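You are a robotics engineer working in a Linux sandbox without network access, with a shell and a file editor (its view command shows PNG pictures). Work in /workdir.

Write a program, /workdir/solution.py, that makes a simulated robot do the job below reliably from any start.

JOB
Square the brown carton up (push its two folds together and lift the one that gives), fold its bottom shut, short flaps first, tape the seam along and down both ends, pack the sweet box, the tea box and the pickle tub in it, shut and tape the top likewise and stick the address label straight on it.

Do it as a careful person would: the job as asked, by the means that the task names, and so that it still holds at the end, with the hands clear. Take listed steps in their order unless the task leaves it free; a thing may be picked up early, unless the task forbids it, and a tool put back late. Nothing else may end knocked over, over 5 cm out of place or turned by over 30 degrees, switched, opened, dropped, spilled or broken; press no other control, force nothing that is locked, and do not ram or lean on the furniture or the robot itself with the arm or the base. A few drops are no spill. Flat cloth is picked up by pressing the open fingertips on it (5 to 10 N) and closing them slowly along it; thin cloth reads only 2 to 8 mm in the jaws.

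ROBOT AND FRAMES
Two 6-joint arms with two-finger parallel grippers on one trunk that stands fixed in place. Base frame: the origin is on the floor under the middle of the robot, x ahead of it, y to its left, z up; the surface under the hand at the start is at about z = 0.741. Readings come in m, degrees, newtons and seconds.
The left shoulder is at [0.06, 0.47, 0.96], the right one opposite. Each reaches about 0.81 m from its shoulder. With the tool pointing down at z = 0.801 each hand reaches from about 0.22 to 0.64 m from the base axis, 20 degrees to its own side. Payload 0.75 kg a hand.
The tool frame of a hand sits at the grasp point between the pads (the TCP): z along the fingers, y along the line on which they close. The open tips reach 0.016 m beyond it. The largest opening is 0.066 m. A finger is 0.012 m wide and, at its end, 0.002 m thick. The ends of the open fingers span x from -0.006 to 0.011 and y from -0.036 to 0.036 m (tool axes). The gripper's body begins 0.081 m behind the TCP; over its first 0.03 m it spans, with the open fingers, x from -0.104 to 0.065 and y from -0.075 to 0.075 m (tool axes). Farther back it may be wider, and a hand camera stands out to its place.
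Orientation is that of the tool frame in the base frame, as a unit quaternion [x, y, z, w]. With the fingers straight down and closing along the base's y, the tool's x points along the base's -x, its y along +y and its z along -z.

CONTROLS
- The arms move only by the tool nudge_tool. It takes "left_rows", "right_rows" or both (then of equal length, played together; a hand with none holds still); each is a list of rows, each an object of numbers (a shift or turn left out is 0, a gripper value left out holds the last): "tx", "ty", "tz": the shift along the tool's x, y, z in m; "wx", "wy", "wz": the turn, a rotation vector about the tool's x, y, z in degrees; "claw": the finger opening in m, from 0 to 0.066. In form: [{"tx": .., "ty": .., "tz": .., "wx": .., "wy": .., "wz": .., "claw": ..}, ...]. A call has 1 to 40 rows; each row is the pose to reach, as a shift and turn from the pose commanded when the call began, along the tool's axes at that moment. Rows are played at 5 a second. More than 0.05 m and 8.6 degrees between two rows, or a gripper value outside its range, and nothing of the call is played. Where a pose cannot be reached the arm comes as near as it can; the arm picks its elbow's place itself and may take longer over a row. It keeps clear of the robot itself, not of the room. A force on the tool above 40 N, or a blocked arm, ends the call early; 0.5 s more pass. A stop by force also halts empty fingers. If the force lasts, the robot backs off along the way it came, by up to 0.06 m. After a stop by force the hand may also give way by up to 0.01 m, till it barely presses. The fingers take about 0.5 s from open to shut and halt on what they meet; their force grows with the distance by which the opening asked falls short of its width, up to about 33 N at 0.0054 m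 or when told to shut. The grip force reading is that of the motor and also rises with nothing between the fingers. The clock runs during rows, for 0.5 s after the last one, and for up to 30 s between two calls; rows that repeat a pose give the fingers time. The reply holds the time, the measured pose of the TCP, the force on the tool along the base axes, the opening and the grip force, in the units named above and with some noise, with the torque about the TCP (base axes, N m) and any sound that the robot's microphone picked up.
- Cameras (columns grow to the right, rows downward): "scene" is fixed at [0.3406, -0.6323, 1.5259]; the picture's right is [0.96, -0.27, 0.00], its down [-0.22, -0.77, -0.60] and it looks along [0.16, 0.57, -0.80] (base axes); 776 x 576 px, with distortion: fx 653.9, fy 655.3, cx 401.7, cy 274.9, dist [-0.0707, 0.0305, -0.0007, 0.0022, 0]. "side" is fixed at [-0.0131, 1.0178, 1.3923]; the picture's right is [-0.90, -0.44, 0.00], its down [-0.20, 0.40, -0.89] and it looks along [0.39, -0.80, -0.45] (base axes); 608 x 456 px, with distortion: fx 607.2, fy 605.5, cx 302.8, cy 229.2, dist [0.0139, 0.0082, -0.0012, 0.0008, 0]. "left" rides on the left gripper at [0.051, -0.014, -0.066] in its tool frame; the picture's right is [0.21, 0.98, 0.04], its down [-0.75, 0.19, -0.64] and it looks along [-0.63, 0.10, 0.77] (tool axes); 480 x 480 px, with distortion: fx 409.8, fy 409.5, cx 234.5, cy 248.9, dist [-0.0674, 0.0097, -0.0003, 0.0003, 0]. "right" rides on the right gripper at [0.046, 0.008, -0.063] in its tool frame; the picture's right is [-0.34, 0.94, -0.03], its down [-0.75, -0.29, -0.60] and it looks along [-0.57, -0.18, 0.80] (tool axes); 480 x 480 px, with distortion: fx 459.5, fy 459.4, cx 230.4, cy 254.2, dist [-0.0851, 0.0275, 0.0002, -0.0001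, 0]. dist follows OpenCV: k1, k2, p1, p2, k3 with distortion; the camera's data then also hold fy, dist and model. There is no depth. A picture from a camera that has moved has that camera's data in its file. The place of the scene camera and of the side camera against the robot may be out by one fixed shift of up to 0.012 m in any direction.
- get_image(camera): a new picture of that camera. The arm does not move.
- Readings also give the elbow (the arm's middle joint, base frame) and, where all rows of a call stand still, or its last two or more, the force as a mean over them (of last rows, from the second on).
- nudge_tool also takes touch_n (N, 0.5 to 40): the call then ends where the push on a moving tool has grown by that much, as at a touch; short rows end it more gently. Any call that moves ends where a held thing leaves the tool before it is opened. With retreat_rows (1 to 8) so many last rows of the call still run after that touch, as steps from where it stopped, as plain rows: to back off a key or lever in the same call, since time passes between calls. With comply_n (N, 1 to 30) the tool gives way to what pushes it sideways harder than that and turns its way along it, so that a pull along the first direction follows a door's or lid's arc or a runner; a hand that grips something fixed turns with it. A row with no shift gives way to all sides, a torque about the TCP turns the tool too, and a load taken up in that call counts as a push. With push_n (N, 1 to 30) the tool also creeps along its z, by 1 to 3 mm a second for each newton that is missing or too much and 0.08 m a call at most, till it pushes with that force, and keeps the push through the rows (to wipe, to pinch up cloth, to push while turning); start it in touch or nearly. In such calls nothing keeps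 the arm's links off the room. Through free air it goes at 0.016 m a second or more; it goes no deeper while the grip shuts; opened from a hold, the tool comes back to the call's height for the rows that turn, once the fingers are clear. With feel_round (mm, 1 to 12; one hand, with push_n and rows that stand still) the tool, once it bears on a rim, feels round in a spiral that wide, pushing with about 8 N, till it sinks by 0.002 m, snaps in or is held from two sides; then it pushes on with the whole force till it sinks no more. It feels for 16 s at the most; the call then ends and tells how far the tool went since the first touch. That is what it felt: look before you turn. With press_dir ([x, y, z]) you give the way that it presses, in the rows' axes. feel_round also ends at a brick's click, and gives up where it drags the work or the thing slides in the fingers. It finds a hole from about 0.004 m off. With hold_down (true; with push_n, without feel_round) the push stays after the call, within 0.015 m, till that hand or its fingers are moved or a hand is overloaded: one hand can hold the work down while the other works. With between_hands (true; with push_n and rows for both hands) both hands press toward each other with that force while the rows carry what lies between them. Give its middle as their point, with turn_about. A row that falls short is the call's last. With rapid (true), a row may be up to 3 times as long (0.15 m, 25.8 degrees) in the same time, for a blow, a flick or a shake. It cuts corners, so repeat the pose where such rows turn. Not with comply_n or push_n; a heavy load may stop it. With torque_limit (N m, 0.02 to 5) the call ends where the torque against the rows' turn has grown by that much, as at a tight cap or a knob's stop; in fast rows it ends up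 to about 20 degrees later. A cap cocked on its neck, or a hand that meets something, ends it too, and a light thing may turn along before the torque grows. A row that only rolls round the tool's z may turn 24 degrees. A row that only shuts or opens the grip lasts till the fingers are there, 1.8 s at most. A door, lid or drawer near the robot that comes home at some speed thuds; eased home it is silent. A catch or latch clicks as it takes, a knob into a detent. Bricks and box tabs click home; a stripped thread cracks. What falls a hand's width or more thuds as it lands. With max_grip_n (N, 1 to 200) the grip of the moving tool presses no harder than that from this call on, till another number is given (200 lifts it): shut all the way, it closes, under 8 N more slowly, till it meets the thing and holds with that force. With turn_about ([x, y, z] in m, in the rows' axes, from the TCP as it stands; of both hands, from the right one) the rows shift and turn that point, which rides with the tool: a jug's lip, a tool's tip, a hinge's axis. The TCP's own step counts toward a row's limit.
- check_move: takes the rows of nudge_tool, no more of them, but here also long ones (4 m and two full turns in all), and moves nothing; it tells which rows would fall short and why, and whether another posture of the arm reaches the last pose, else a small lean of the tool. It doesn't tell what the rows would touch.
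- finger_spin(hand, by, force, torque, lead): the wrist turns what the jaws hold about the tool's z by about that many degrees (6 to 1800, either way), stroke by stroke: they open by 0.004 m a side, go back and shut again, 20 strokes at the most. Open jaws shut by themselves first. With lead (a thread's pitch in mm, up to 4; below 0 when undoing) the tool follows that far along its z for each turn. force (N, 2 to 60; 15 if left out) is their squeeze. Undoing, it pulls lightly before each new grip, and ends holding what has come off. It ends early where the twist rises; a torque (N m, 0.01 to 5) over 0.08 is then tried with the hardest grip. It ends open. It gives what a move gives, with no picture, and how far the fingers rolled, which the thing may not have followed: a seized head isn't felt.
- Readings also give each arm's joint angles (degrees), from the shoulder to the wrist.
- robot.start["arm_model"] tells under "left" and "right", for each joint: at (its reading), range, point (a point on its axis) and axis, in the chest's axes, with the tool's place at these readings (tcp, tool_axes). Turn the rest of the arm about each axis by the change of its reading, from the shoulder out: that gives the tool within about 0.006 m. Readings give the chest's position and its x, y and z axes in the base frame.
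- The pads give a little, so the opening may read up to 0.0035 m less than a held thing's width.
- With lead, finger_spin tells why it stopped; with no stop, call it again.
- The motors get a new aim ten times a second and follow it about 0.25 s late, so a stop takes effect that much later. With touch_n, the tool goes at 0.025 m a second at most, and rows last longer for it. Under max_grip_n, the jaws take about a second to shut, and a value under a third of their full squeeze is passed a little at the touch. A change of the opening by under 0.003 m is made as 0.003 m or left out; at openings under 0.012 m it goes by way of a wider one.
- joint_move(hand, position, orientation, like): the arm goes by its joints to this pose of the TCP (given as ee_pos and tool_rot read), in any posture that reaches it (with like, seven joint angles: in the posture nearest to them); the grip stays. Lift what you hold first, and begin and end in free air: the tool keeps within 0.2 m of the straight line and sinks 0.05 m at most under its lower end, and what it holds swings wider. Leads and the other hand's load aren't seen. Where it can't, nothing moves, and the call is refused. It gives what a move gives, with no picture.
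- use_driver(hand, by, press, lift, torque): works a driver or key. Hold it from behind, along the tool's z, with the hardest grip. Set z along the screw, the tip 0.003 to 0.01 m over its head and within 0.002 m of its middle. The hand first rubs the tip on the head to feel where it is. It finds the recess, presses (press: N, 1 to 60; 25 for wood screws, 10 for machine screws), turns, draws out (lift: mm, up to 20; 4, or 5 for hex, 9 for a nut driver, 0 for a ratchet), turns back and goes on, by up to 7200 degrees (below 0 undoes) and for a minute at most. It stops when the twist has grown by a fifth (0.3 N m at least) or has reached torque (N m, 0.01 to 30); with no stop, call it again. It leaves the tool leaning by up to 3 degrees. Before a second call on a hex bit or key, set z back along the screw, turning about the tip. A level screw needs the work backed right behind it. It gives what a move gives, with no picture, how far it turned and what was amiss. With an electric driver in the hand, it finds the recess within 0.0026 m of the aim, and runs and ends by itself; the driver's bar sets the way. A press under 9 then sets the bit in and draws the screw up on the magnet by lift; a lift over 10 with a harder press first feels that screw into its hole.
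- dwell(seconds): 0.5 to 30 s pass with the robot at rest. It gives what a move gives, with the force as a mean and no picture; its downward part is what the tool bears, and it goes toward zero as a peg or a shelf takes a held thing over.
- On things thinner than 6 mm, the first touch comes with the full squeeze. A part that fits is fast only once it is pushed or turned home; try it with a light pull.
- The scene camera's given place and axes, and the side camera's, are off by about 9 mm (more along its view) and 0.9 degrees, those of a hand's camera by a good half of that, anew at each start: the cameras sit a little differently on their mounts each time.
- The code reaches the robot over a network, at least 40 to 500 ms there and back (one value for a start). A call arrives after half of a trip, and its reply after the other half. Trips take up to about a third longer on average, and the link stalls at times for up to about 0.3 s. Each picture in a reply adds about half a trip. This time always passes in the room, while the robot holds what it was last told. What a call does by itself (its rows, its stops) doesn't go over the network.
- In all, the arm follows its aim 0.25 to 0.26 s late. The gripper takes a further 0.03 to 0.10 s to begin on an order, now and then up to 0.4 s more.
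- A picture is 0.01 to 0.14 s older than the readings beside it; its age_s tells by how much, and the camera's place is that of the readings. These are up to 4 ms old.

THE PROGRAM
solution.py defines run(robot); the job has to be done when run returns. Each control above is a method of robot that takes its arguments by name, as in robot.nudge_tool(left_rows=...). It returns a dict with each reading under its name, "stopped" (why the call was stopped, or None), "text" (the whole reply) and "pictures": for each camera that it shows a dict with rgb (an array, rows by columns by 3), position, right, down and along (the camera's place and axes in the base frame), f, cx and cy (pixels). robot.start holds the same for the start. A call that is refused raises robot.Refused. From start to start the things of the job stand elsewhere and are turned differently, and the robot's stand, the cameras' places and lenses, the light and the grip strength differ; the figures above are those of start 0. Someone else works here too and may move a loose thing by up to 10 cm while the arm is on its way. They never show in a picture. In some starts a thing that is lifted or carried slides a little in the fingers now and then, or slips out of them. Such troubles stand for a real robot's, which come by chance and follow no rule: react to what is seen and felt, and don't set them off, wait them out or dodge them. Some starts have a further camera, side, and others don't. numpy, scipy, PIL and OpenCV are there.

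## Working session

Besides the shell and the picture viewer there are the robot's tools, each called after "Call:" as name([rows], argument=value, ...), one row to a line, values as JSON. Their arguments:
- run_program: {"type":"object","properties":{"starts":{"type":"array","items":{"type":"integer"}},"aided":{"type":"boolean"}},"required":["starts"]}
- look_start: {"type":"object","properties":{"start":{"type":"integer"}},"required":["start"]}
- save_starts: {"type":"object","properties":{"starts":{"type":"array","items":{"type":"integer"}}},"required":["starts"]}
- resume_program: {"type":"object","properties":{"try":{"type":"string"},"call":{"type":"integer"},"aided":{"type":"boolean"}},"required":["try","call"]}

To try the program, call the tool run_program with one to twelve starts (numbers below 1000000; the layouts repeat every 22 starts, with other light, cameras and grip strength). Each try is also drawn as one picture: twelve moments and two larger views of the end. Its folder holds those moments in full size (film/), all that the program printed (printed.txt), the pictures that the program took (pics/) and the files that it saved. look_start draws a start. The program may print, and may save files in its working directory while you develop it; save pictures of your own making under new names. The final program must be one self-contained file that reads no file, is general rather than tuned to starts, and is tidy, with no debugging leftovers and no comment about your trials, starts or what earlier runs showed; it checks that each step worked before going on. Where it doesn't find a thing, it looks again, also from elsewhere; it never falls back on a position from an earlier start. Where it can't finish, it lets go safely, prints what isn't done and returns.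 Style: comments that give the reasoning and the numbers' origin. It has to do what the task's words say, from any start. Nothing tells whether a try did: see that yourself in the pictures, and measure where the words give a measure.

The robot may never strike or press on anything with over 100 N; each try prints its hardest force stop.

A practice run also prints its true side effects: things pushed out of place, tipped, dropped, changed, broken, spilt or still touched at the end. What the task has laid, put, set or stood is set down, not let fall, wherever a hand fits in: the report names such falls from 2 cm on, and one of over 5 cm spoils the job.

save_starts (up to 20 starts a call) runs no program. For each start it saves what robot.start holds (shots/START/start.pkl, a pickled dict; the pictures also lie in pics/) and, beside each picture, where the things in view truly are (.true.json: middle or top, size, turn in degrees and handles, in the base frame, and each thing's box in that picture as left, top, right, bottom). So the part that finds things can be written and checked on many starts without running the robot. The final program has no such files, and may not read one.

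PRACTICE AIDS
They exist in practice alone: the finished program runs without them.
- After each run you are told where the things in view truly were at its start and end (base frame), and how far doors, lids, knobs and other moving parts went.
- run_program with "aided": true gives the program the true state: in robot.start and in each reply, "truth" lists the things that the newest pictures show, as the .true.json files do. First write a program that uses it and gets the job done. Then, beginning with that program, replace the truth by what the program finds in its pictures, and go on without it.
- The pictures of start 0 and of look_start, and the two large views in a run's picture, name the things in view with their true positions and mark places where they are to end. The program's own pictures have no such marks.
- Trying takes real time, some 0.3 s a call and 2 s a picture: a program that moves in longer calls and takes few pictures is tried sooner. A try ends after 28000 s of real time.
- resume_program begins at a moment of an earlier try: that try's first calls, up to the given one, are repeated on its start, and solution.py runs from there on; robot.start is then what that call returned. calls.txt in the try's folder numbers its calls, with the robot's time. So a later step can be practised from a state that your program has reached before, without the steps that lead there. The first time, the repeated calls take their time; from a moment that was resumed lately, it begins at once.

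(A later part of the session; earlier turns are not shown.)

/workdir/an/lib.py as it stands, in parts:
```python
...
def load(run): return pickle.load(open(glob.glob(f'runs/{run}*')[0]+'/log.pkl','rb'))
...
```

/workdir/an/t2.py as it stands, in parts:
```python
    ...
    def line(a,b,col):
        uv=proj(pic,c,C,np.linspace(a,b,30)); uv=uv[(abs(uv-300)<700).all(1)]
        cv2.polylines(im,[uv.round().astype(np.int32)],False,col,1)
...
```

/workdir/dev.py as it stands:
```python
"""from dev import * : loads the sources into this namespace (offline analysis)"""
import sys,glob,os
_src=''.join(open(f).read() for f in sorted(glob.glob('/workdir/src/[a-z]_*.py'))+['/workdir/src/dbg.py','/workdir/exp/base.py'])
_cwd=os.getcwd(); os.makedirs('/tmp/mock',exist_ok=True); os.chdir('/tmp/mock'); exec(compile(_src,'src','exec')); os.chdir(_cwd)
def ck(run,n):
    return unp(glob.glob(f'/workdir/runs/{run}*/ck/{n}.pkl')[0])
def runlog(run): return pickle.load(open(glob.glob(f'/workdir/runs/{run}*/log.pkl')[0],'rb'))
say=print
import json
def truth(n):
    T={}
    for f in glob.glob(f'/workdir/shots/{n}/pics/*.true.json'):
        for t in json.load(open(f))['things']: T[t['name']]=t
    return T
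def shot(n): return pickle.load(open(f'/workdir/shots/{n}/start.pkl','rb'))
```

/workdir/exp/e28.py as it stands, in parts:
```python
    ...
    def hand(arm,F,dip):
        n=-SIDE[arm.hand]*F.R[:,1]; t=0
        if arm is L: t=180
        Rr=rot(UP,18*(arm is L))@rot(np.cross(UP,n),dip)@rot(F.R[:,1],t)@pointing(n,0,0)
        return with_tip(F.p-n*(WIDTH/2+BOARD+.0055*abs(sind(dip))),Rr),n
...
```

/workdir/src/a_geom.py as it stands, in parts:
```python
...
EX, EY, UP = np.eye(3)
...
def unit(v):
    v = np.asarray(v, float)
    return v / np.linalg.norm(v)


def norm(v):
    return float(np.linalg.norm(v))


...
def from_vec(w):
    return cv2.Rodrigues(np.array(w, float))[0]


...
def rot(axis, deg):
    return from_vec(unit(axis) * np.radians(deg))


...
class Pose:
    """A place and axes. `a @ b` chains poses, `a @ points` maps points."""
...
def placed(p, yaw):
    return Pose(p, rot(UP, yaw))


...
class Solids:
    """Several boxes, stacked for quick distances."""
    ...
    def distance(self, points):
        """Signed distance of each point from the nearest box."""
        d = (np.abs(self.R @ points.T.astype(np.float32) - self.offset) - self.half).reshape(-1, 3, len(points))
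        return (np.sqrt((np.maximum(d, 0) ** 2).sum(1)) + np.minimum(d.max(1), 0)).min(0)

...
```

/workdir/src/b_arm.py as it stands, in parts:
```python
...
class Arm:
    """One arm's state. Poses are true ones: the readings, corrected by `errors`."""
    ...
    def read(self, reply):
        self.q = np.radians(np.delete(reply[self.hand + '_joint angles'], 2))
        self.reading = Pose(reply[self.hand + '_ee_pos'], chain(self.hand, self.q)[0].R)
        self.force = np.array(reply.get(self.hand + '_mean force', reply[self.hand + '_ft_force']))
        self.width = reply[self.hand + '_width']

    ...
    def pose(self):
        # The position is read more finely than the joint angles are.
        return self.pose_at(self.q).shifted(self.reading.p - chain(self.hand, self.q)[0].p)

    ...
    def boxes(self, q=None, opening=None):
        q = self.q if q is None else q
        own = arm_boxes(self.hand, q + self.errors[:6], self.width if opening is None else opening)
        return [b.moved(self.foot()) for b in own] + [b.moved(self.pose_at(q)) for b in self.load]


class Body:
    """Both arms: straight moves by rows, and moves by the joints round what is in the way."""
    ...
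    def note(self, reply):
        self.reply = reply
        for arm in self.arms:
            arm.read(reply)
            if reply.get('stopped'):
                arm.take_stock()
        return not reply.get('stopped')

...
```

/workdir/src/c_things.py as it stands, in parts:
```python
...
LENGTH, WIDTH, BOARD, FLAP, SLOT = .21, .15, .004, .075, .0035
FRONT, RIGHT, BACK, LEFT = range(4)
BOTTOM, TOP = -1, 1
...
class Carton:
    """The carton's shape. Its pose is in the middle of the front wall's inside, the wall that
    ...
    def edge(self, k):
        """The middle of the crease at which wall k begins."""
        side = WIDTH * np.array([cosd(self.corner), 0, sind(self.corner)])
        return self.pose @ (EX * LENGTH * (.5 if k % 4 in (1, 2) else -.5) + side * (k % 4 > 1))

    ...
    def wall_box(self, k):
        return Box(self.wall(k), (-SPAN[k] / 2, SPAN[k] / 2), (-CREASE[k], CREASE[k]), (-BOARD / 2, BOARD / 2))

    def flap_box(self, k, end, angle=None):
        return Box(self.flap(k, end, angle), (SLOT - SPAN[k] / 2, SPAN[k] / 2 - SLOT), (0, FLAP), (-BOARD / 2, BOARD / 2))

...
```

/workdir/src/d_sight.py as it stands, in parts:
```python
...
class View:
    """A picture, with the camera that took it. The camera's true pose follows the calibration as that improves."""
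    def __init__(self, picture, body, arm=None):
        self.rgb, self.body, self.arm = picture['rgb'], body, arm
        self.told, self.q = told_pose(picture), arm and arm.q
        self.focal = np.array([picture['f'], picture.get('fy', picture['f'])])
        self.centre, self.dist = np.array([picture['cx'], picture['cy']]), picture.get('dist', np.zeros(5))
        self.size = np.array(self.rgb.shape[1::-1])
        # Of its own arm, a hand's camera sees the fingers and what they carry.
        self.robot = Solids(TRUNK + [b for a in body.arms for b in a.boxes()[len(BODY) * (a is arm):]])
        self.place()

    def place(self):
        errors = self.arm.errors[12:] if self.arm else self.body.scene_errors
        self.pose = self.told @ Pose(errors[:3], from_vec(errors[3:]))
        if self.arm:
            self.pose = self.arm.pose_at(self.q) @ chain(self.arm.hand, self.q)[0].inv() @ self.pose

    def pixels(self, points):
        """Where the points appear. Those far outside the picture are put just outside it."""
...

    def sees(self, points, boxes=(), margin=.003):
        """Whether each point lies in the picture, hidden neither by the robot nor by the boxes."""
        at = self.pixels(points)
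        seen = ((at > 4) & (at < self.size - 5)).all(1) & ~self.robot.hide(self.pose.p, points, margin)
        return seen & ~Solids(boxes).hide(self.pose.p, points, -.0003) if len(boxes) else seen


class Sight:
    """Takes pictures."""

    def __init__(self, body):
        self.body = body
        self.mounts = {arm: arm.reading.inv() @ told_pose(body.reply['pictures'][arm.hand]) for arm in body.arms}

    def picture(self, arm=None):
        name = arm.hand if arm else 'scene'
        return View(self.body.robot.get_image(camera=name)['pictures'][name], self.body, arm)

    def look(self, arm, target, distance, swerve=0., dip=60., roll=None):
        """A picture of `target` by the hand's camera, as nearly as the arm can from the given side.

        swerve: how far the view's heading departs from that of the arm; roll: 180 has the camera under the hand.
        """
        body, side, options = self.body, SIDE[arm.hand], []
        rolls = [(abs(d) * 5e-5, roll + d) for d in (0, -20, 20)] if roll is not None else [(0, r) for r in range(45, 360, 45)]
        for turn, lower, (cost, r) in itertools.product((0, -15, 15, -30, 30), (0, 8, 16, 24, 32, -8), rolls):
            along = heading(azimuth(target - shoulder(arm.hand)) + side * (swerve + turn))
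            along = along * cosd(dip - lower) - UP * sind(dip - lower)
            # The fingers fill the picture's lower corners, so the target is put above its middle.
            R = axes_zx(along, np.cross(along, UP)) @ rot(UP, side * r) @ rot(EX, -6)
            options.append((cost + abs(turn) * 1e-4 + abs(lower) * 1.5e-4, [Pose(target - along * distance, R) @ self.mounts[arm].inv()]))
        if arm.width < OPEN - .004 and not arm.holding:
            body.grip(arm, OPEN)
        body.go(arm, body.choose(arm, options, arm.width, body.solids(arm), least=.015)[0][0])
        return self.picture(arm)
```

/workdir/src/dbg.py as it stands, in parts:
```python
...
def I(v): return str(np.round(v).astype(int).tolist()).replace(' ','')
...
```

View /workdir/v/a.png

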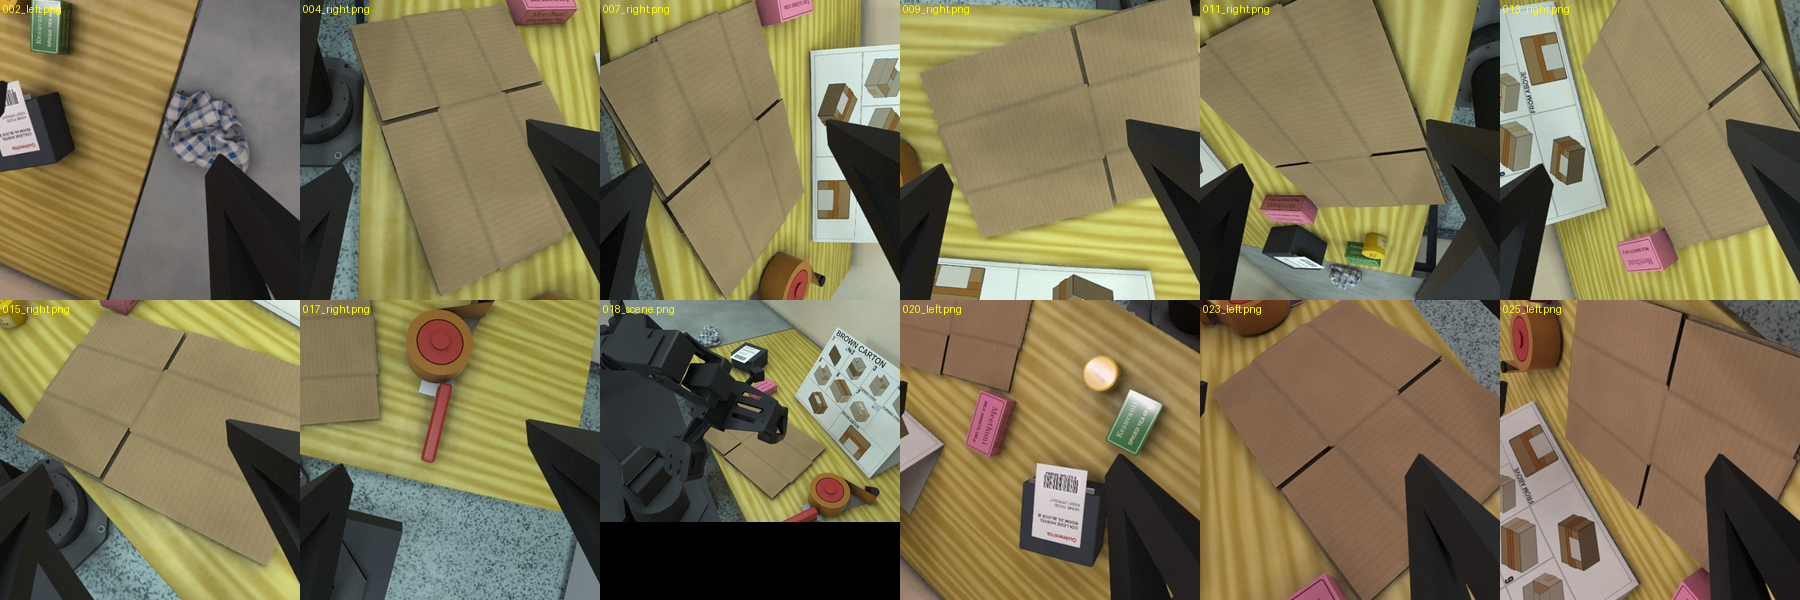

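Call:
save_starts(starts=[40,41,42,43,44,45,46,47,48,49,50,51,52,53,54,55,56,57,58,59])

```text
shots/40: start.pkl, pics/000_scene.true.json, pics/000_right.true.json, pics/000_left.true.json, pics/000_side.true.json
shots/41: start.pkl, pics/000_scene.true.json, pics/000_right.true.json, pics/000_left.true.json, pics/000_side.true.json
shots/42: start.pkl, pics/000_scene.true.json, pics/000_right.true.json, pics/000_left.true.json, pics/000_side.true.json
shots/43: start.pkl, pics/000_scene.true.json, pics/000_right.true.json, pics/000_left.true.json, pics/000_side.true.json
shots/44: start.pkl, pics/000_scene.true.json, pics/000_right.true.json, pics/000_left.true.json, pics/000_side.true.json
shots/45: start.pkl, pics/000_scene.true.json, pics/000_right.true.json, pics/000_left.true.json, pics/000_side.true.json
shots/46: start.pkl, pics/000_scene.true.json, pics/000_right.true.json, pics/000_left.true.json, pics/000_side.true.json
shots/47: start.pkl, pics/000_scene.true.json, pics/000_right.true.json, pics/000_left.true.json, pics/000_side.true.json
shots/48: start.pkl, pics/000_scene.true.json, pics/000_right.true.json, pics/000_left.true.json, pics/000_side.true.json
shots/49: start.pkl, pics/000_scene.true.json, pics/000_right.true.json, pics/000_left.true.json, pics/000_side.true.json
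shots/50: start.pkl, pics/000_scene.true.json, pics/000_right.true.json, pics/000_left.true.json, pics/000_side.true.json
shots/51: start.pkl, pics/000_scene.true.json, pics/000_right.true.json, pics/000_left.true.json, pics/000_side.true.json
shots/52: start.pkl, pics/000_scene.true.json, pics/000_right.true.json, pics/000_left.true.json, pics/000_side.true.json
shots/53: start.pkl, pics/000_scene.true.json, pics/000_right.true.json, pics/000_left.true.json, pics/000_side.true.json
shots/54: start.pkl, pics/000_scene.true.json, pics/000_right.true.json, pics/000_left.true.json, pics/000_side.true.json
shots/55: start.pkl, pics/000_scene.true.json, pics/000_right.true.json, pics/000_left.true.json, pics/000_side.true.json
shots/56: start.pkl, pics/000_scene.true.json, pics/000_right.true.json, pics/000_left.true.json, pics/000_side.true.json
shots/57: start.pkl, pics/000_scene.true.json, pics/000_right.true.json, pics/000_left.true.json, pics/000_side.true.json
shots/58: start.pkl, pics/000_scene.true.json, pics/000_right.true.json, pics/000_left.true.json, pics/000_side.true.json
shots/59: start.pkl, pics/000_scene.true.json, pics/000_right.true.json, pics/000_left.true.json, pics/000_side.true.json
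```

```bash
cd /workdir; cat > an/mklay.py <<'EOF'
from dev import *
import re
LAY={k:{} for k in range(22)}
for d in glob.glob('/workdir/shots/*'):
    n=int(d.split('/')[-1]); LAY[n%22].update(truth(n))
for d in sorted(glob.glob('/workdir/runs/0[5-9]*')):
    n=int(d.split('start')[1]); L=pickle.load(open(d+'/log.pkl','rb'))
    if L[0]['reply'].get('time')!=0: continue
    for e in L[:40]:
        for t in e['reply'].get('truth') or []: LAY[n%22].setdefault(t['name'],t)
for t in runlog('003_start0') if 0 else []: pass
pickle.dump(LAY,open('/workdir/an/lay.pkl','wb'))
for k,T in LAY.items(): print(k,*[f"{n[:7]} {I(np.array(T[n]['centre'][:2])*1e3)}{T[n].get('yaw',0):.0f} {I(np.array(T[n].get('size',[0]))*1e3) if n=='leaflet' else ''}" if n in T else f'{n[:7]} ?' for n in('red tape gun','leaflet','roti cloth')])
EOF
./py an/mklay.py
```

```text
0 red tap ? leaflet ? roti cl [546,506]0 
1 red tap [517,-527]-16  leaflet [730,-168]-83 [420,193,265] roti cl [350,481]0 
2 red tap [582,-557]46  leaflet ? roti cl [431,422]0 
3 red tap [422,-436]18  leaflet ? roti cl ?
4 red tap ? leaflet ? roti cl ?
5 red tap ? leaflet ? roti cl [501,525]0 
6 red tap ? leaflet ? roti cl [409,440]0 
7 red tap [435,-594]2  leaflet [711,-368]-88 [420,193,265] roti cl [437,401]0 
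8 red tap [296,-709]-58  leaflet [577,-415]-99 [420,193,265] roti cl [509,331]0 
9 red tap ? leaflet ? roti cl [527,499]0 
10 red tap [681,-444]75  leaflet ? roti cl [454,511]0 
11 red tap [311,-605]-43  leaflet [679,-404]-109 [420,193,265] roti cl ?
12 red tap ? leaflet ? roti cl [557,518]0 
13 red tap [514,-504]11  leaflet ? roti cl ?
14 red tap ? leaflet ? roti cl ?
15 red tap [432,-483]13  leaflet ? roti cl ?
16 red tap [645,-498]-3  leaflet [772,-112]-75 [420,193,265] roti cl [373,451]0 
17 red tap ? leaflet ? roti cl [448,586]0 
18 red tap [444,-412]59  leaflet ? roti cl [500,528]0 
19 red tap ? leaflet ? roti cl ?
20 red tap [370,-640]4  leaflet ? roti cl ?
21 red tap ? leaflet ? roti cl ?
```

```bash
cd /workdir && cat >> dev.py <<'EOF'
LAY=pickle.load(open('/workdir/an/lay.pkl','rb'))
class Rb:
    def __init__(s,start): s.start=start
def views_of(run,upto=10**9):
    """body and the Views of a run"""
    L=runlog(run); b=Body(Rb(L[0]['reply'])); V=[]
    for e in L[1:upto]:
        if e['kind']=='get_image':
            (c,p),=e['reply']['pictures'].items(); v=View(p,b,getattr(b,c,None)); v.n=e['n']; v.truth={t['name']:t for t in e['reply'].get('truth') or []}; V.append(v)
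        else: b.note(e['reply'])
    return b,V
def shot_view(n):
    s=shot(n); b=Body(Rb(s)); return b,View(s['pictures']['scene'],b)
def mont(ims,cols,w,name='/workdir/v/a.png'):
    ims=[cv2.resize(i,(w,int(w*i.shape[0]/i.shape[1])),interpolation=cv2.INTER_AREA) for i in ims]; h=max(i.shape[0] for i in ims)
    ims=[np.pad(i,((0,h-i.shape[0]),(0,0),(0,0))) for i in ims]; ims+=[ims[0]*0]*(-len(ims)%cols)
    cv2.imwrite(name,np.vstack([np.hstack(ims[i:i+cols]) for i in range(0,len(ims),cols)])[...,::-1])
np.set_printoptions(precision=2,suppress=True,linewidth=200)
EOF
cat > an/col.py <<'EOF'
from dev import *
def chroma(v,P):
    ok=v.sees(P,margin=.02)
    if ok.mean()<.5: return None
    uv=v.pixels(P[ok]).astype(int); l=np.log(cv2.blur(v.rgb,(3,3))[uv[:,1],uv[:,0]]+4.); return np.median(np.column_stack([l[:,0]-l[:,1],l[:,1]-l[:,2],l.mean(1)]),0)
G=np.array([[x,y,0] for x in np.linspace(-1,1,9) for y in np.linspace(-1,1,9)])
D={}
items=[(n,shot_view(n)[1]) for n in range(60)]+[(n,v) for n in(2,3,7,8,10,13,16,23) for v in views_of(f'050_start{n}/')[1]]
for n,v in items:
    T=LAY[n%22]; t=T['brown carton']; C=placed(t['centre'],t['yaw']); c=chroma(v,C@(G*[.14,.09,0]+[.075,0,0]))
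    if c is None: continue
    D.setdefault('carton'+('H' if v.arm else 'S'),[]).append(c)
    w=chroma(v,C@(G*[.14,.01,0]+[.075,.16,0]))
    if w is not None and not v.arm: D.setdefault('wood',[]).append(w-c)
    for k in('sweet box','tea box','pickle tub','address label','red tape gun'):
        if k in T and not v.arm:
            t=T[k]; x=chroma(v,placed(t['centre'],t['yaw'])@(G*.012+([.037,.01,.025] if 'gun' in k else 0)))
            if x is not None: D.setdefault(k,[]).append(x-c)
for k,x in D.items(): print(k,len(x),*[np.percentile(np.array(x)[:,i],[0,10,50,90,100]) for i in range(3)])
EOF
sed -i "s#glob.glob(f'/workdir/runs/{run}\*/log.pkl')#glob.glob(f'/workdir/runs/{run}'+('' if run[-1]=='/' else '*')+'/log.pkl')#" dev.py; ./py an/col.py
```

```text
cartonS 67 [0.04 0.08 0.13 0.18 0.3 ] [0.16 0.21 0.25 0.35 0.43] [4.52 4.59 4.73 4.9  4.97]
wood 63 [-0.09 -0.08 -0.03  0.05  0.11] [-0.16 -0.04  0.07  0.24  0.34] [-0.28 -0.01  0.1   0.26  0.39]
address label 48 [-0.29 -0.22 -0.19 -0.16 -0.14] [-0.4  -0.33 -0.27 -0.23 -0.22] [-0.52  0.35  0.57  0.7   0.84]
sweet box 36 [0.14 0.23 0.33 0.39 0.46] [-0.6  -0.54 -0.47 -0.33 -0.16] [-0.57 -0.28  0.2   0.31  0.37]
tea box 43 [-0.82 -0.77 -0.6  -0.46  0.09] [-0.13 -0.02  0.24  0.39  0.47] [-1.12 -0.67 -0.34  0.    0.27]
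pickle tub 41 [-0.1  -0.04  0.03  0.09  0.14] [0.05 0.25 0.92 1.39 1.56] [-0.68 -0.58 -0.14  0.11  0.45]
red tape gun 33 [0.53 0.63 0.81 0.9  0.95] [-0.44 -0.31 -0.21 -0.02  0.26] [-0.56 -0.49 -0.45 -0.25 -0.15]
cartonH 8 [0.07 0.07 0.14 0.26 0.27] [0.2  0.25 0.29 0.32 0.35] [4.51 4.52 4.77 4.89 4.92]
```

```bash
cd /workdir && python3 - <<'EOF'
s=open('src/d_sight.py').read()
s=s.replace('''        self.size = np.array(self.rgb.shape[1::-1])
''','''        self.size = np.array(self.rgb.shape[1::-1])
        # Logarithms: brightness, red against green, green against blue. Shade changes only the first.
        r, g, b = cv2.split(np.log(cv2.GaussianBlur(self.rgb.astype(np.float32), (0, 0), .6) + 6))
        self.tones = np.dstack([(r + g + b) / 3, r - g, g - b])
''')
s=s.replace('''    def sees(self''','''    def tones_at(self, pixels):
        flat = pixels.reshape(len(pixels), -1, 2).astype(np.float32)
        tones = cv2.remap(self.tones, flat, None, cv2.INTER_LINEAR, borderMode=cv2.BORDER_CONSTANT, borderValue=(np.nan,) * 3)
        return tones.reshape(*pixels.shape[:-1], 3)

    def sees(self''')
s=s.replace('''class Sight:''','''def warm(tones):
    """Card, tape and wood, as against the robot, the floor and paper."""
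    return (tones[..., 1] + tones[..., 2] > .18) & (tones[..., 1] > -.15) & (tones[..., 2] > .02)


def pale(tones):
    return (np.abs(tones[..., 1:]).max(-1) < .22) & (tones[..., 0] > 4.4)


@lru_cache(maxsize=None)
def rim(half_x, half_y):
    """A rectangle's edges in pieces of about 2 cm, each as its start, its end and a point 1 mm inside."""
    corners = np.array([(1, 1, 0), (-1, 1, 0), (-1, -1, 0), (1, -1, 0)]) * [half_x, half_y, 0]
    pieces = []
    for a, b in zip(corners, np.roll(corners, -1, 0)):
        n = max(1, round(norm(b - a) / .022))
        pieces += [a + np.outer(k + np.array([.1, .9, .5]), b - a) / n + np.outer([0, 0, .001], np.cross(UP, unit(b - a)))
                   for k in range(n)]
    return np.array(pieces)


class Edges:
    """The pieces of edge that a view should show of some plates, and how much each shift of a
    piece across itself, by up to `reach` pixels, looks like the end of an even face."""

    def __init__(self, view, plates, reach, looks=warm, only=None):
        self.view, self.reach = view, reach
        local, index = [np.zeros((0, 3, 3))], []
        for k in range(len(plates)) if only is None else only:
            facing = unit(view.pose.p - plates[k].pose.p) @ plates[k].pose.R[:, 2]
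            if abs(facing) > .12:
                local.append(rim(*plates[k].half[:2].round(4)) + UP * np.sign(facing) * plates[k].half[2])
                index += [k] * len(local[-1])
        self.local, self.index = np.concatenate(local), np.array(index, int)
        if index:
            seen = view.sees(self.points(plates)[:, 2], plates)
            self.local, self.index = self.local[seen], self.index[seen]
        start, end, inside = view.pixels(self.points(plates)).transpose(1, 0, 2)
        self.middle, normal = (start + end) / 2, (end - start)[:, ::-1] * [1, -1]
        normal *= np.sign(((self.middle - inside) * normal).sum(1, keepdims=True))
        self.normal = normal / (np.linalg.norm(normal, axis=1, keepdims=True) + 1e-9)
        self.evidence = np.zeros((0, 2 * reach + 1), np.float32)
        if len(start):
            along = start[:, None] + np.linspace(0, 1, 7)[:, None] * (end - start)[:, None]
            profile = view.tones_at(along[:, :, None] + np.arange(-reach - 7, reach + 2)[:, None] * self.normal[:, None, None]).mean(1)
            at = {k: profile[:, 7 + k:8 + k + 2 * reach] for k in range(-7, 2)}
            step, uneven = (np.linalg.norm(d * [1, 3, 2], axis=2)
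                            for d in (at[1] - at[-1], (at[-2] + at[-3]) / 2 - (at[-5] + at[-6] + at[-7]) / 3))
            # Asking for an even inside passes over the wood's grain and the far side of the board's cut edge.
            self.evidence = np.nan_to_num(np.log1p(step / .03) * np.exp(-(uneven / (.06 + .2 * step)) ** 2)
                                          * looks(at[-3])).astype(np.float32)

    def points(self, plates):
        R, p = np.array([b.pose.R for b in plates]), np.array([b.pose.p for b in plates])
        return self.local @ R[self.index].transpose(0, 2, 1) + p[self.index, None]

    def shifts(self, plates):
        return ((self.view.pixels(self.points(plates)[:, :2]).mean(1) - self.middle) * self.normal).sum(1)

    def match(self):
        """Each piece's best shift, to a fraction of a pixel, and a weight for it."""
        k = np.clip(self.evidence.argmax(1), 1, 2 * self.reach - 1)
        a, b, c = (self.evidence[np.arange(len(k)), k + d] for d in (-1, 0, 1))
        self.found = k - self.reach + np.clip(.5 * (a - c) / np.minimum(a - 2 * b + c, -1e-6), -.5, .5)
        self.weight = np.clip(b - GRAIN, 0, 1) * (b >= a) * (b >= c)
        return self

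    def misses(self, plates):
        return (self.shifts(plates) - self.found) * self.weight


GRAIN = .6          # the evidence that a picture's grain gives by itself


def search(views, shape, x, spans, count, looks=warm, only=None):
    """The best of a grid of `count` values for each of shape's numbers, within `spans` of x, and its score."""
    x, spans = np.array(x, float), np.array(spans, float)
    steps = np.diag(spans)[spans > 0]
    grid = np.array(list(itertools.product(np.linspace(-1, 1, count), repeat=len(steps))), np.float32)
    scores = -1e-3 * (grid ** 2).sum(1)
    for view in views:
        edges = Edges(view, shape(x), 1, looks, only)
        if len(edges.index):
            slopes = np.array([edges.shifts(shape(x + .1 * step)) * 10 for step in steps], np.float32)
            edges = Edges(view, shape(x), int(min(np.abs(slopes).sum(0).max(), 110)) + 1, looks, only)
            slack = int(np.median(np.linalg.norm(slopes, axis=0)) / (count - 1) + 1.5)
            evidence = np.maximum(cv2.dilate(edges.evidence, np.ones((1, 2 * slack + 1))), GRAIN) - GRAIN
            shifts = np.clip((grid @ slopes + edges.reach + .5).astype(int), 0, 2 * edges.reach)
            scores += np.minimum(evidence, 1.5)[np.arange(len(evidence)), shifts].sum(1)
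    return x + grid[scores.argmax()] @ steps, float(scores.max())


def polish(views, shape, x, spans, looks=warm, only=None, reaches=(7, 4, 2)):
    """Fit shape's numbers to the nearest edges. Gives them, the share of the pieces that were found, and the pieces."""
    x, spans = np.array(x, float), np.array(spans, float)
    steps = np.diag(spans)[spans > 0]
    for reach in reaches:
        plates = shape(x)
        edges = [Edges(view, plates, reach, looks, only).match() for view in views]

        def misses(change):
            moved = shape(x + change @ steps)
            return np.concatenate([e.misses(moved) for e in edges] + [change * 2])

        x = x + least_squares(misses, np.zeros(len(steps)), loss='cauchy', f_scale=reach / 3, max_nfev=8).x @ steps
    plates = shape(x)
    found = np.concatenate([(e.weight > .25) & (np.abs(e.shifts(plates) - e.found) < 1.3) for e in edges])
    return x, float(found.sum() / (len(found) + 8)), edges


class Sight:''')
open('src/d_sight.py','w').write(s)
EOF
cat > an/t4.py <<'EOF'
from dev import *
import time
def draw(v,plates,looks=warm):
    im=(255*(v.rgb/255)**.8).astype(np.uint8); e=Edges(v,plates,2,looks).match()
    for p,w,f in zip(v.pixels(e.points(plates)),e.weight,e.found): cv2.line(im,tuple((p[0]*4).round().astype(int)),tuple((p[1]*4).round().astype(int)),(0,255,0) if w>.25 and abs(f)<1.3 else (255,0,0),1,cv2.LINE_AA,2)
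    return im
c=Carton(Pose((0,0,BOARD))); TOPS=[c.wall_box(k) for k in(BACK,LEFT)]+[c.flap_box(k,e) for k in(BACK,LEFT) for e in(-1,1)]
if __name__=='__main__':
  ims=[]
  for n in range(0,60,3):
    b,v=shot_view(n); t=LAY[n%22]['brown carton']; t0=time.time()
    def shape(x): P=placed((x[0],x[1],.741),x[2]); return [k.moved(P) for k in TOPS]
    res=sorted([search([v],shape,s,(.032,.032,8),9) for s in itertools.product(np.arange(.28,.6,.06),np.arange(-.34,.03,.06),range(-127,-50,15))],key=lambda r:-r[1])
    t1=time.time(); res2=sorted([search([v],shape,r[0],(.012,.012,3),9) for r in res[:10]],key=lambda r:-r[1]); x,sh,e=polish([v],shape,res2[0][0],(.01,.01,3))
    far=[r[1] for r in res2 if norm(r[0][:2]-x[:2])>.03]
    print(n,I((x[:2]-t['centre'][:2])*1e3),round(x[2]-t['yaw'],1),round(sh,2),I(res2[0][1]),I(far[:1]),round(t1-t0,1),round(time.time()-t1,1)); ims.append(draw(v,shape(x)))
  mont(ims,5,380)
EOF
./py an/t4.py
```

```text
0 [4,-2] -0.2 0.46 86 [61] 1.3 0.1
3 [1,35] -1.2 0.3 73 [68] 1.3 0.1
6 [1,3] -0.5 0.47 115 [79] 1.1 0.1
9 [6,-20] 0.7 0.36 86 [81] 1.5 0.1
12 [-7,1] 0.9 0.47 100 [72] 1.2 0.1
15 [-19,28] -1.2 0.42 105 [80] 1.2 0.1
18 [9,-8] -0.8 0.49 104 [76] 1.1 0.1
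21 [-44,-48] -1.7 0.37 100 [75] 1.1 0.1
24 [12,17] 0.0 0.37 114 [78] 1.5 0.1
27 [9,-5] -0.9 0.54 111 [70] 1.2 0.1
30 [-24,7] 0.2 0.55 96 [74] 0.9 0.1
33 [-16,20] -0.9 0.39 79 [65] 1.3 0.1
36 [9,3] 0.2 0.41 108 [67] 1.4 0.1
39 [14,4] 0.2 0.49 109 [70] 1.3 0.1
42 [-4,1] -0.7 0.45 91 [59] 0.9 0.1
45 [0,29] -1.1 0.31 103 [71] 1.4 0.1
48 [15,-7] -0.9 0.37 96 [59] 1.3 0.1
51 [27,-19] -1.3 0.6 123 [85] 1.1 0.1
54 [-11,7] -0.0 0.4 94 [74] 1.3 0.1
57 [-1,-11] 0.1 0.35 83 [61] 1.4 0.1
```

View /workdir/v/a.png

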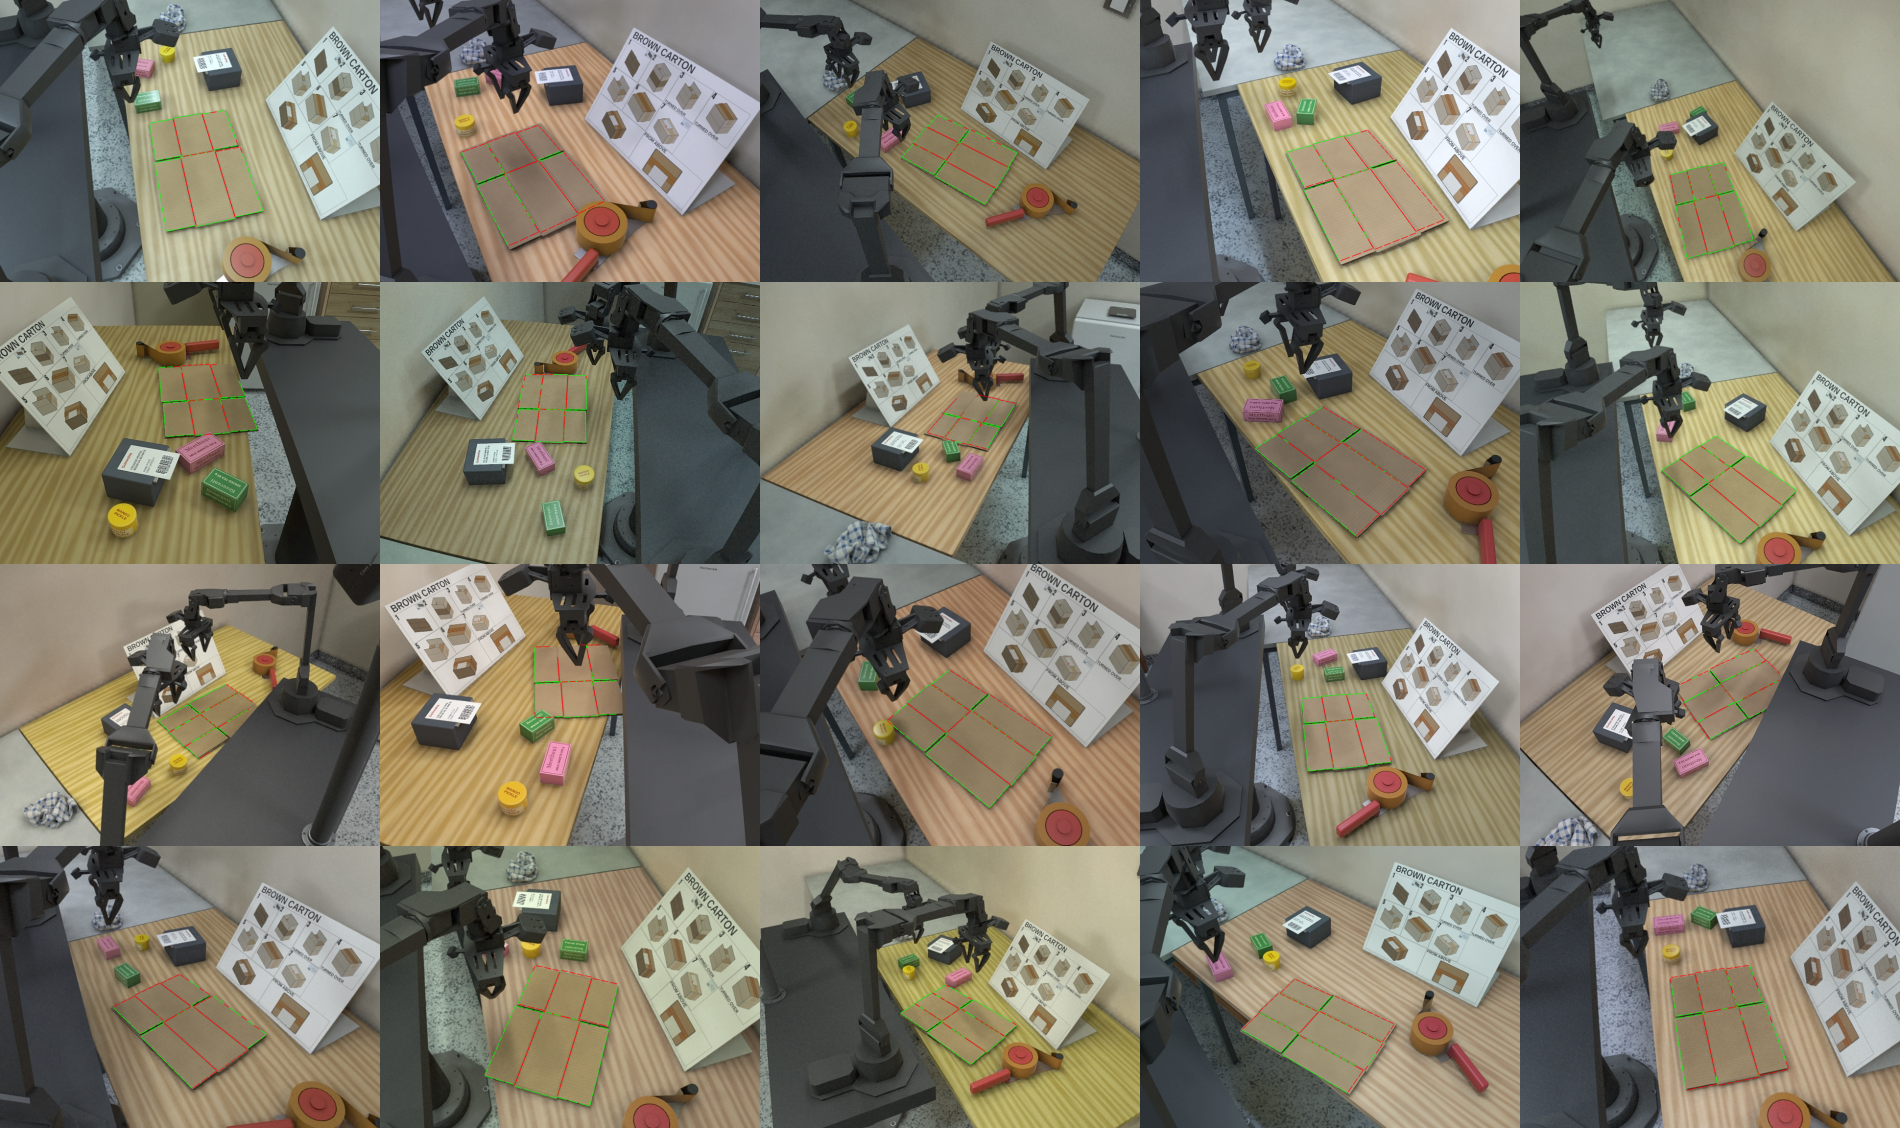

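```bash
cd /workdir && python3 - <<'EOF'
s=open('src/d_sight.py').read()
s=s.replace('''            seen = view.sees(self.points(plates)[:, 2], plates)
''','''            start, end, inside = self.points(plates).transpose(1, 0, 2)
            # Where the face runs on into the next plate, as over an unbent crease, there is no edge to see.
            seen = view.sees(inside, plates) & (np.abs(Solids(plates).distance(2.5 * (start + end) - 4 * inside)) > .0005)
''')
s=s.replace('''def polish(''','''def scan(views, shape, seeds, spans, looks=warm):
    """The best place among those within `spans` of any seed."""
    def best(places, spans, keep):
        return sorted((search(views, shape, x, spans, 9, looks) for x in places), key=lambda found: -found[1])[:keep]

    return best([x for x, _ in best(seeds, spans, 8)], .35 * np.array(spans), 1)[0][0]


def around(x, spans, counts):
    """A grid of seeds about x, so spaced that their spans overlap a little."""
    return x + 1.8 * np.array(spans) * list(itertools.product(*(np.arange(n) - (n - 1) / 2 for n in counts)))


def polish(''')
open('src/d_sight.py','w').write(s)
EOF
cat > src/e_find.py <<'EOF'


# ======================================================================== finding the things

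TABLE = .741                    # the table's height as the task gives it, until it has been measured
FLAT = Carton(Pose(UP * BOARD))
FLAT_TOP = FLAT.boxes(without=[FRONT, RIGHT, *itertools.product((FRONT, RIGHT), (BOTTOM, TOP))])

# How far the robot's readings are expected to be out, in the order of Arm.errors, and the scene camera's.
ARM_DOUBT = np.concatenate([np.radians([.6, .6, .6, 3, 3, 3]), [.003] * 3, np.radians([.5] * 3), [.005] * 3, np.radians([.4] * 3)])
SCENE_DOUBT = np.concatenate([[.01] * 3, np.radians([1] * 3)])


def flat_top(x):
    """The upper layer of the flat carton; x is its place and turn, then its height and two tilts."""
    x = np.concatenate([x, [TABLE, 0, 0][len(x) - 3:]])
    pose = Pose((x[0], x[1], x[3]), rot(UP, x[2]) @ from_vec(np.radians([x[4], x[5], 0])))
    return [b.moved(pose) for b in FLAT_TOP]


def flat_in_view(view, guess, counts):
    """Where the flat carton seems to lie to a camera that is not calibrated, and its edges there; or None."""
    spans = (.032, .032, 8)
    x = [*scan([view], flat_top, around(guess, spans, counts), spans), TABLE]
    x = search([view], flat_top, x, (.012, .012, 2, .024), 9)[0]
    x, share, edges = polish([view], flat_top, [*x, 0, 0], (.03, .03, 6, .03, 6, 6), reaches=(12, 8, 5, 3, 2))
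    return (x[:3], edges[0]) if share > .45 else None


def calibrate(body, sightings):
    """Fit the errors of both arms and of the cameras, so that all sightings show the same flat carton; gives its place."""
    first = np.append(np.median([x for x, _ in sightings], axis=0), TABLE)
    doubt = np.concatenate([ARM_DOUBT, ARM_DOUBT, SCENE_DOUBT, [.1, .1, 20, .01]])

    def misses(z):
        body.left.errors, body.right.errors, body.scene_errors, change = np.split(z * doubt, [18, 36, 42])
        plates = flat_top(first + change)
        for _, edges in sightings:
            edges.view.place()
        return np.concatenate([edges.misses(plates) for _, edges in sightings] + [1.5 * z])

    z = np.zeros(len(doubt))
    for scale in (20, 3, 1):
        z = least_squares(misses, z, loss='soft_l1', f_scale=scale, max_nfev=6).x
    misses(z)
    return first + (z * doubt)[42:]
EOF
cat > an/t5.py <<'EOF'
from t4 import *
ims=[]
for n in(2,3,7,8,10,13,16,23):
    b,V=views_of(f'050_start{n}/'); t=LAY[n%22]['brown carton']; t0=time.time(); S=[]; out=[]
    s=runlog(f'050_start{n}/')[0]['reply']; b.note(s); v=View(s['pictures']['scene'],b); V=[v]+V
    for v in V:
        r=flat_in_view(v,np.median([x for x,_ in S],0),(3,3,1)) if S else flat_in_view(v,(.43,-.16,-90),(6,7,5))
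        if r: S.append(r)
        out.append((v.arm.hand[0] if v.arm else 's') if r else '-')
    t1=time.time(); x=calibrate(b,S); P=flat_top(x)
    print(n,''.join(out),I((x[:2]-t['centre'][:2])*1e3),round(x[2]-t['yaw'],1),round((x[3]-t['foot_top_z'][0])*1e3,1),np.array([np.sqrt(np.mean(np.minimum((e.shifts(P)-e.found)[e.weight>.25]**2,9))) for _,e in S]).round(1),round(t1-t0,1),round(time.time()-t1,1))
    print('   ',I(10*b.left.errors/ARM_DOUBT),I(10*b.right.errors/ARM_DOUBT))
    pickle.dump((b.left.errors,b.right.errors,b.scene_errors,x),open(f'/workdir/an/cal_{n}.pkl','wb'))
    for v in V: v.place()
    if n==16: mont([draw(v,P) for v in V],6,320)
EOF
./py an/t5.py
```

```text
2 s---rrr-rslllll-ls [2,-7] -1.3 -0.4 [0.3 0.5 0.5 0.5 0.3 0.4 1.4 0.4 0.5 0.7 0.6 0.5 0.4] 2.7 1.5
    [-10,7,-6,14,-7,-28,-2,1,-2,-6,2,6,8,-3,5,10,-1,1] [-21,7,-2,5,4,19,5,0,2,3,-2,-9,10,-7,-4,13,-2,-1]
3 s-rrrrrrr-ll-l-lls [-4,1] -0.1 0.7 [0.4 0.6 0.5 0.8 0.8 0.5 0.7 0.7 0.7 0.7 0.6 0.4 0.9 0.3] 2.6 1.4
    [-3,5,2,1,4,30,4,3,-5,-16,5,2,9,-1,-27,-1,0,-2] [6,11,0,-3,-2,-1,-7,-2,6,4,-8,4,10,0,-28,1,-4,-3]
7 s-rrrrrrrslll [0,-6] -0.6 -1.7 [0.5 0.5 1.2 0.6 0.8 0.6 0.6 0.2 0.4 0.7 0.5 0.6] 2.1 1.2
    [5,0,-3,2,-4,-3,-1,0,-4,0,1,-4,8,2,14,5,-1,-1] [10,14,-5,-15,2,11,3,1,3,-8,-9,6,-4,-1,-4,1,-8,-2]
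8 s-rrrrrrrslll [1,-3] -0.6 0.9 [0.5 0.6 0.8 0.6 0.7 0.6 0.6 0.4 0.4 0.5 0.7 0.9] 1.9 1.2
    [16,-2,-2,-6,-10,-10,-2,-1,2,-3,8,-8,-10,-3,-2,12,4,3] [-7,7,-11,-2,6,-1,6,0,-1,4,0,-5,-5,-1,-3,-10,-4,-3]
10 sl--rrrrrsllllllls [1,-1] -0.0 2.7 [0.4 1.  0.8 0.5 0.5 0.5 0.3 0.5 0.8 0.6 0.7 0.9 0.7 0.6 0.6 0.5] 2.4 1.7
    [4,13,-4,-4,1,-6,1,-4,-5,-14,-11,-3,0,9,0,-4,-1,0] [16,-3,0,-13,-4,-11,-4,3,5,0,8,8,2,8,-4,2,-3,-4]
13 s-r-rrrrrsllll-lls [-4,2] -0.2 1.3 [0.4 0.6 0.6 0.7 0.5 0.6 0.3 0.5 0.7 0.7 0.7 0.5 1.4 0.6 0.5] 2.5 1.7
    [11,22,-2,-12,2,4,-2,-2,-1,-12,-9,-7,-1,-5,-9,-7,-1,-1] [-3,-3,-7,3,6,5,2,2,4,7,16,-2,2,-2,1,2,-11,-3]
16 s-rrrrrrrsllllllls [-9,3] -0.1 -1.2 [0.4 0.7 0.6 0.8 0.8 0.8 0.8 1.  0.4 0.6 0.7 0.7 0.4 0.7 0.7 0.7 0.4] 2.5 1.7
    [-2,0,-2,1,8,-9,-2,10,3,-3,8,1,2,-1,-1,6,-1,1] [-6,-3,10,9,6,4,5,-4,-1,7,4,-5,9,-5,-12,-6,-11,-4]
23 s-rrrrrrrsllllllls [3,4] -0.1 -0.4 [0.3 0.5 0.8 0.6 0.6 0.5 0.5 0.5 0.3 0.9 0.6 0.4 0.7 0.7 0.7 0.6 0.3] 2.4 1.7
    [2,2,2,-7,1,0,-1,6,-4,-2,-7,-2,0,4,12,2,-1,-1] [-8,5,-2,13,-6,8,3,-7,6,7,2,-5,1,6,-10,-9,-4,-2]
```

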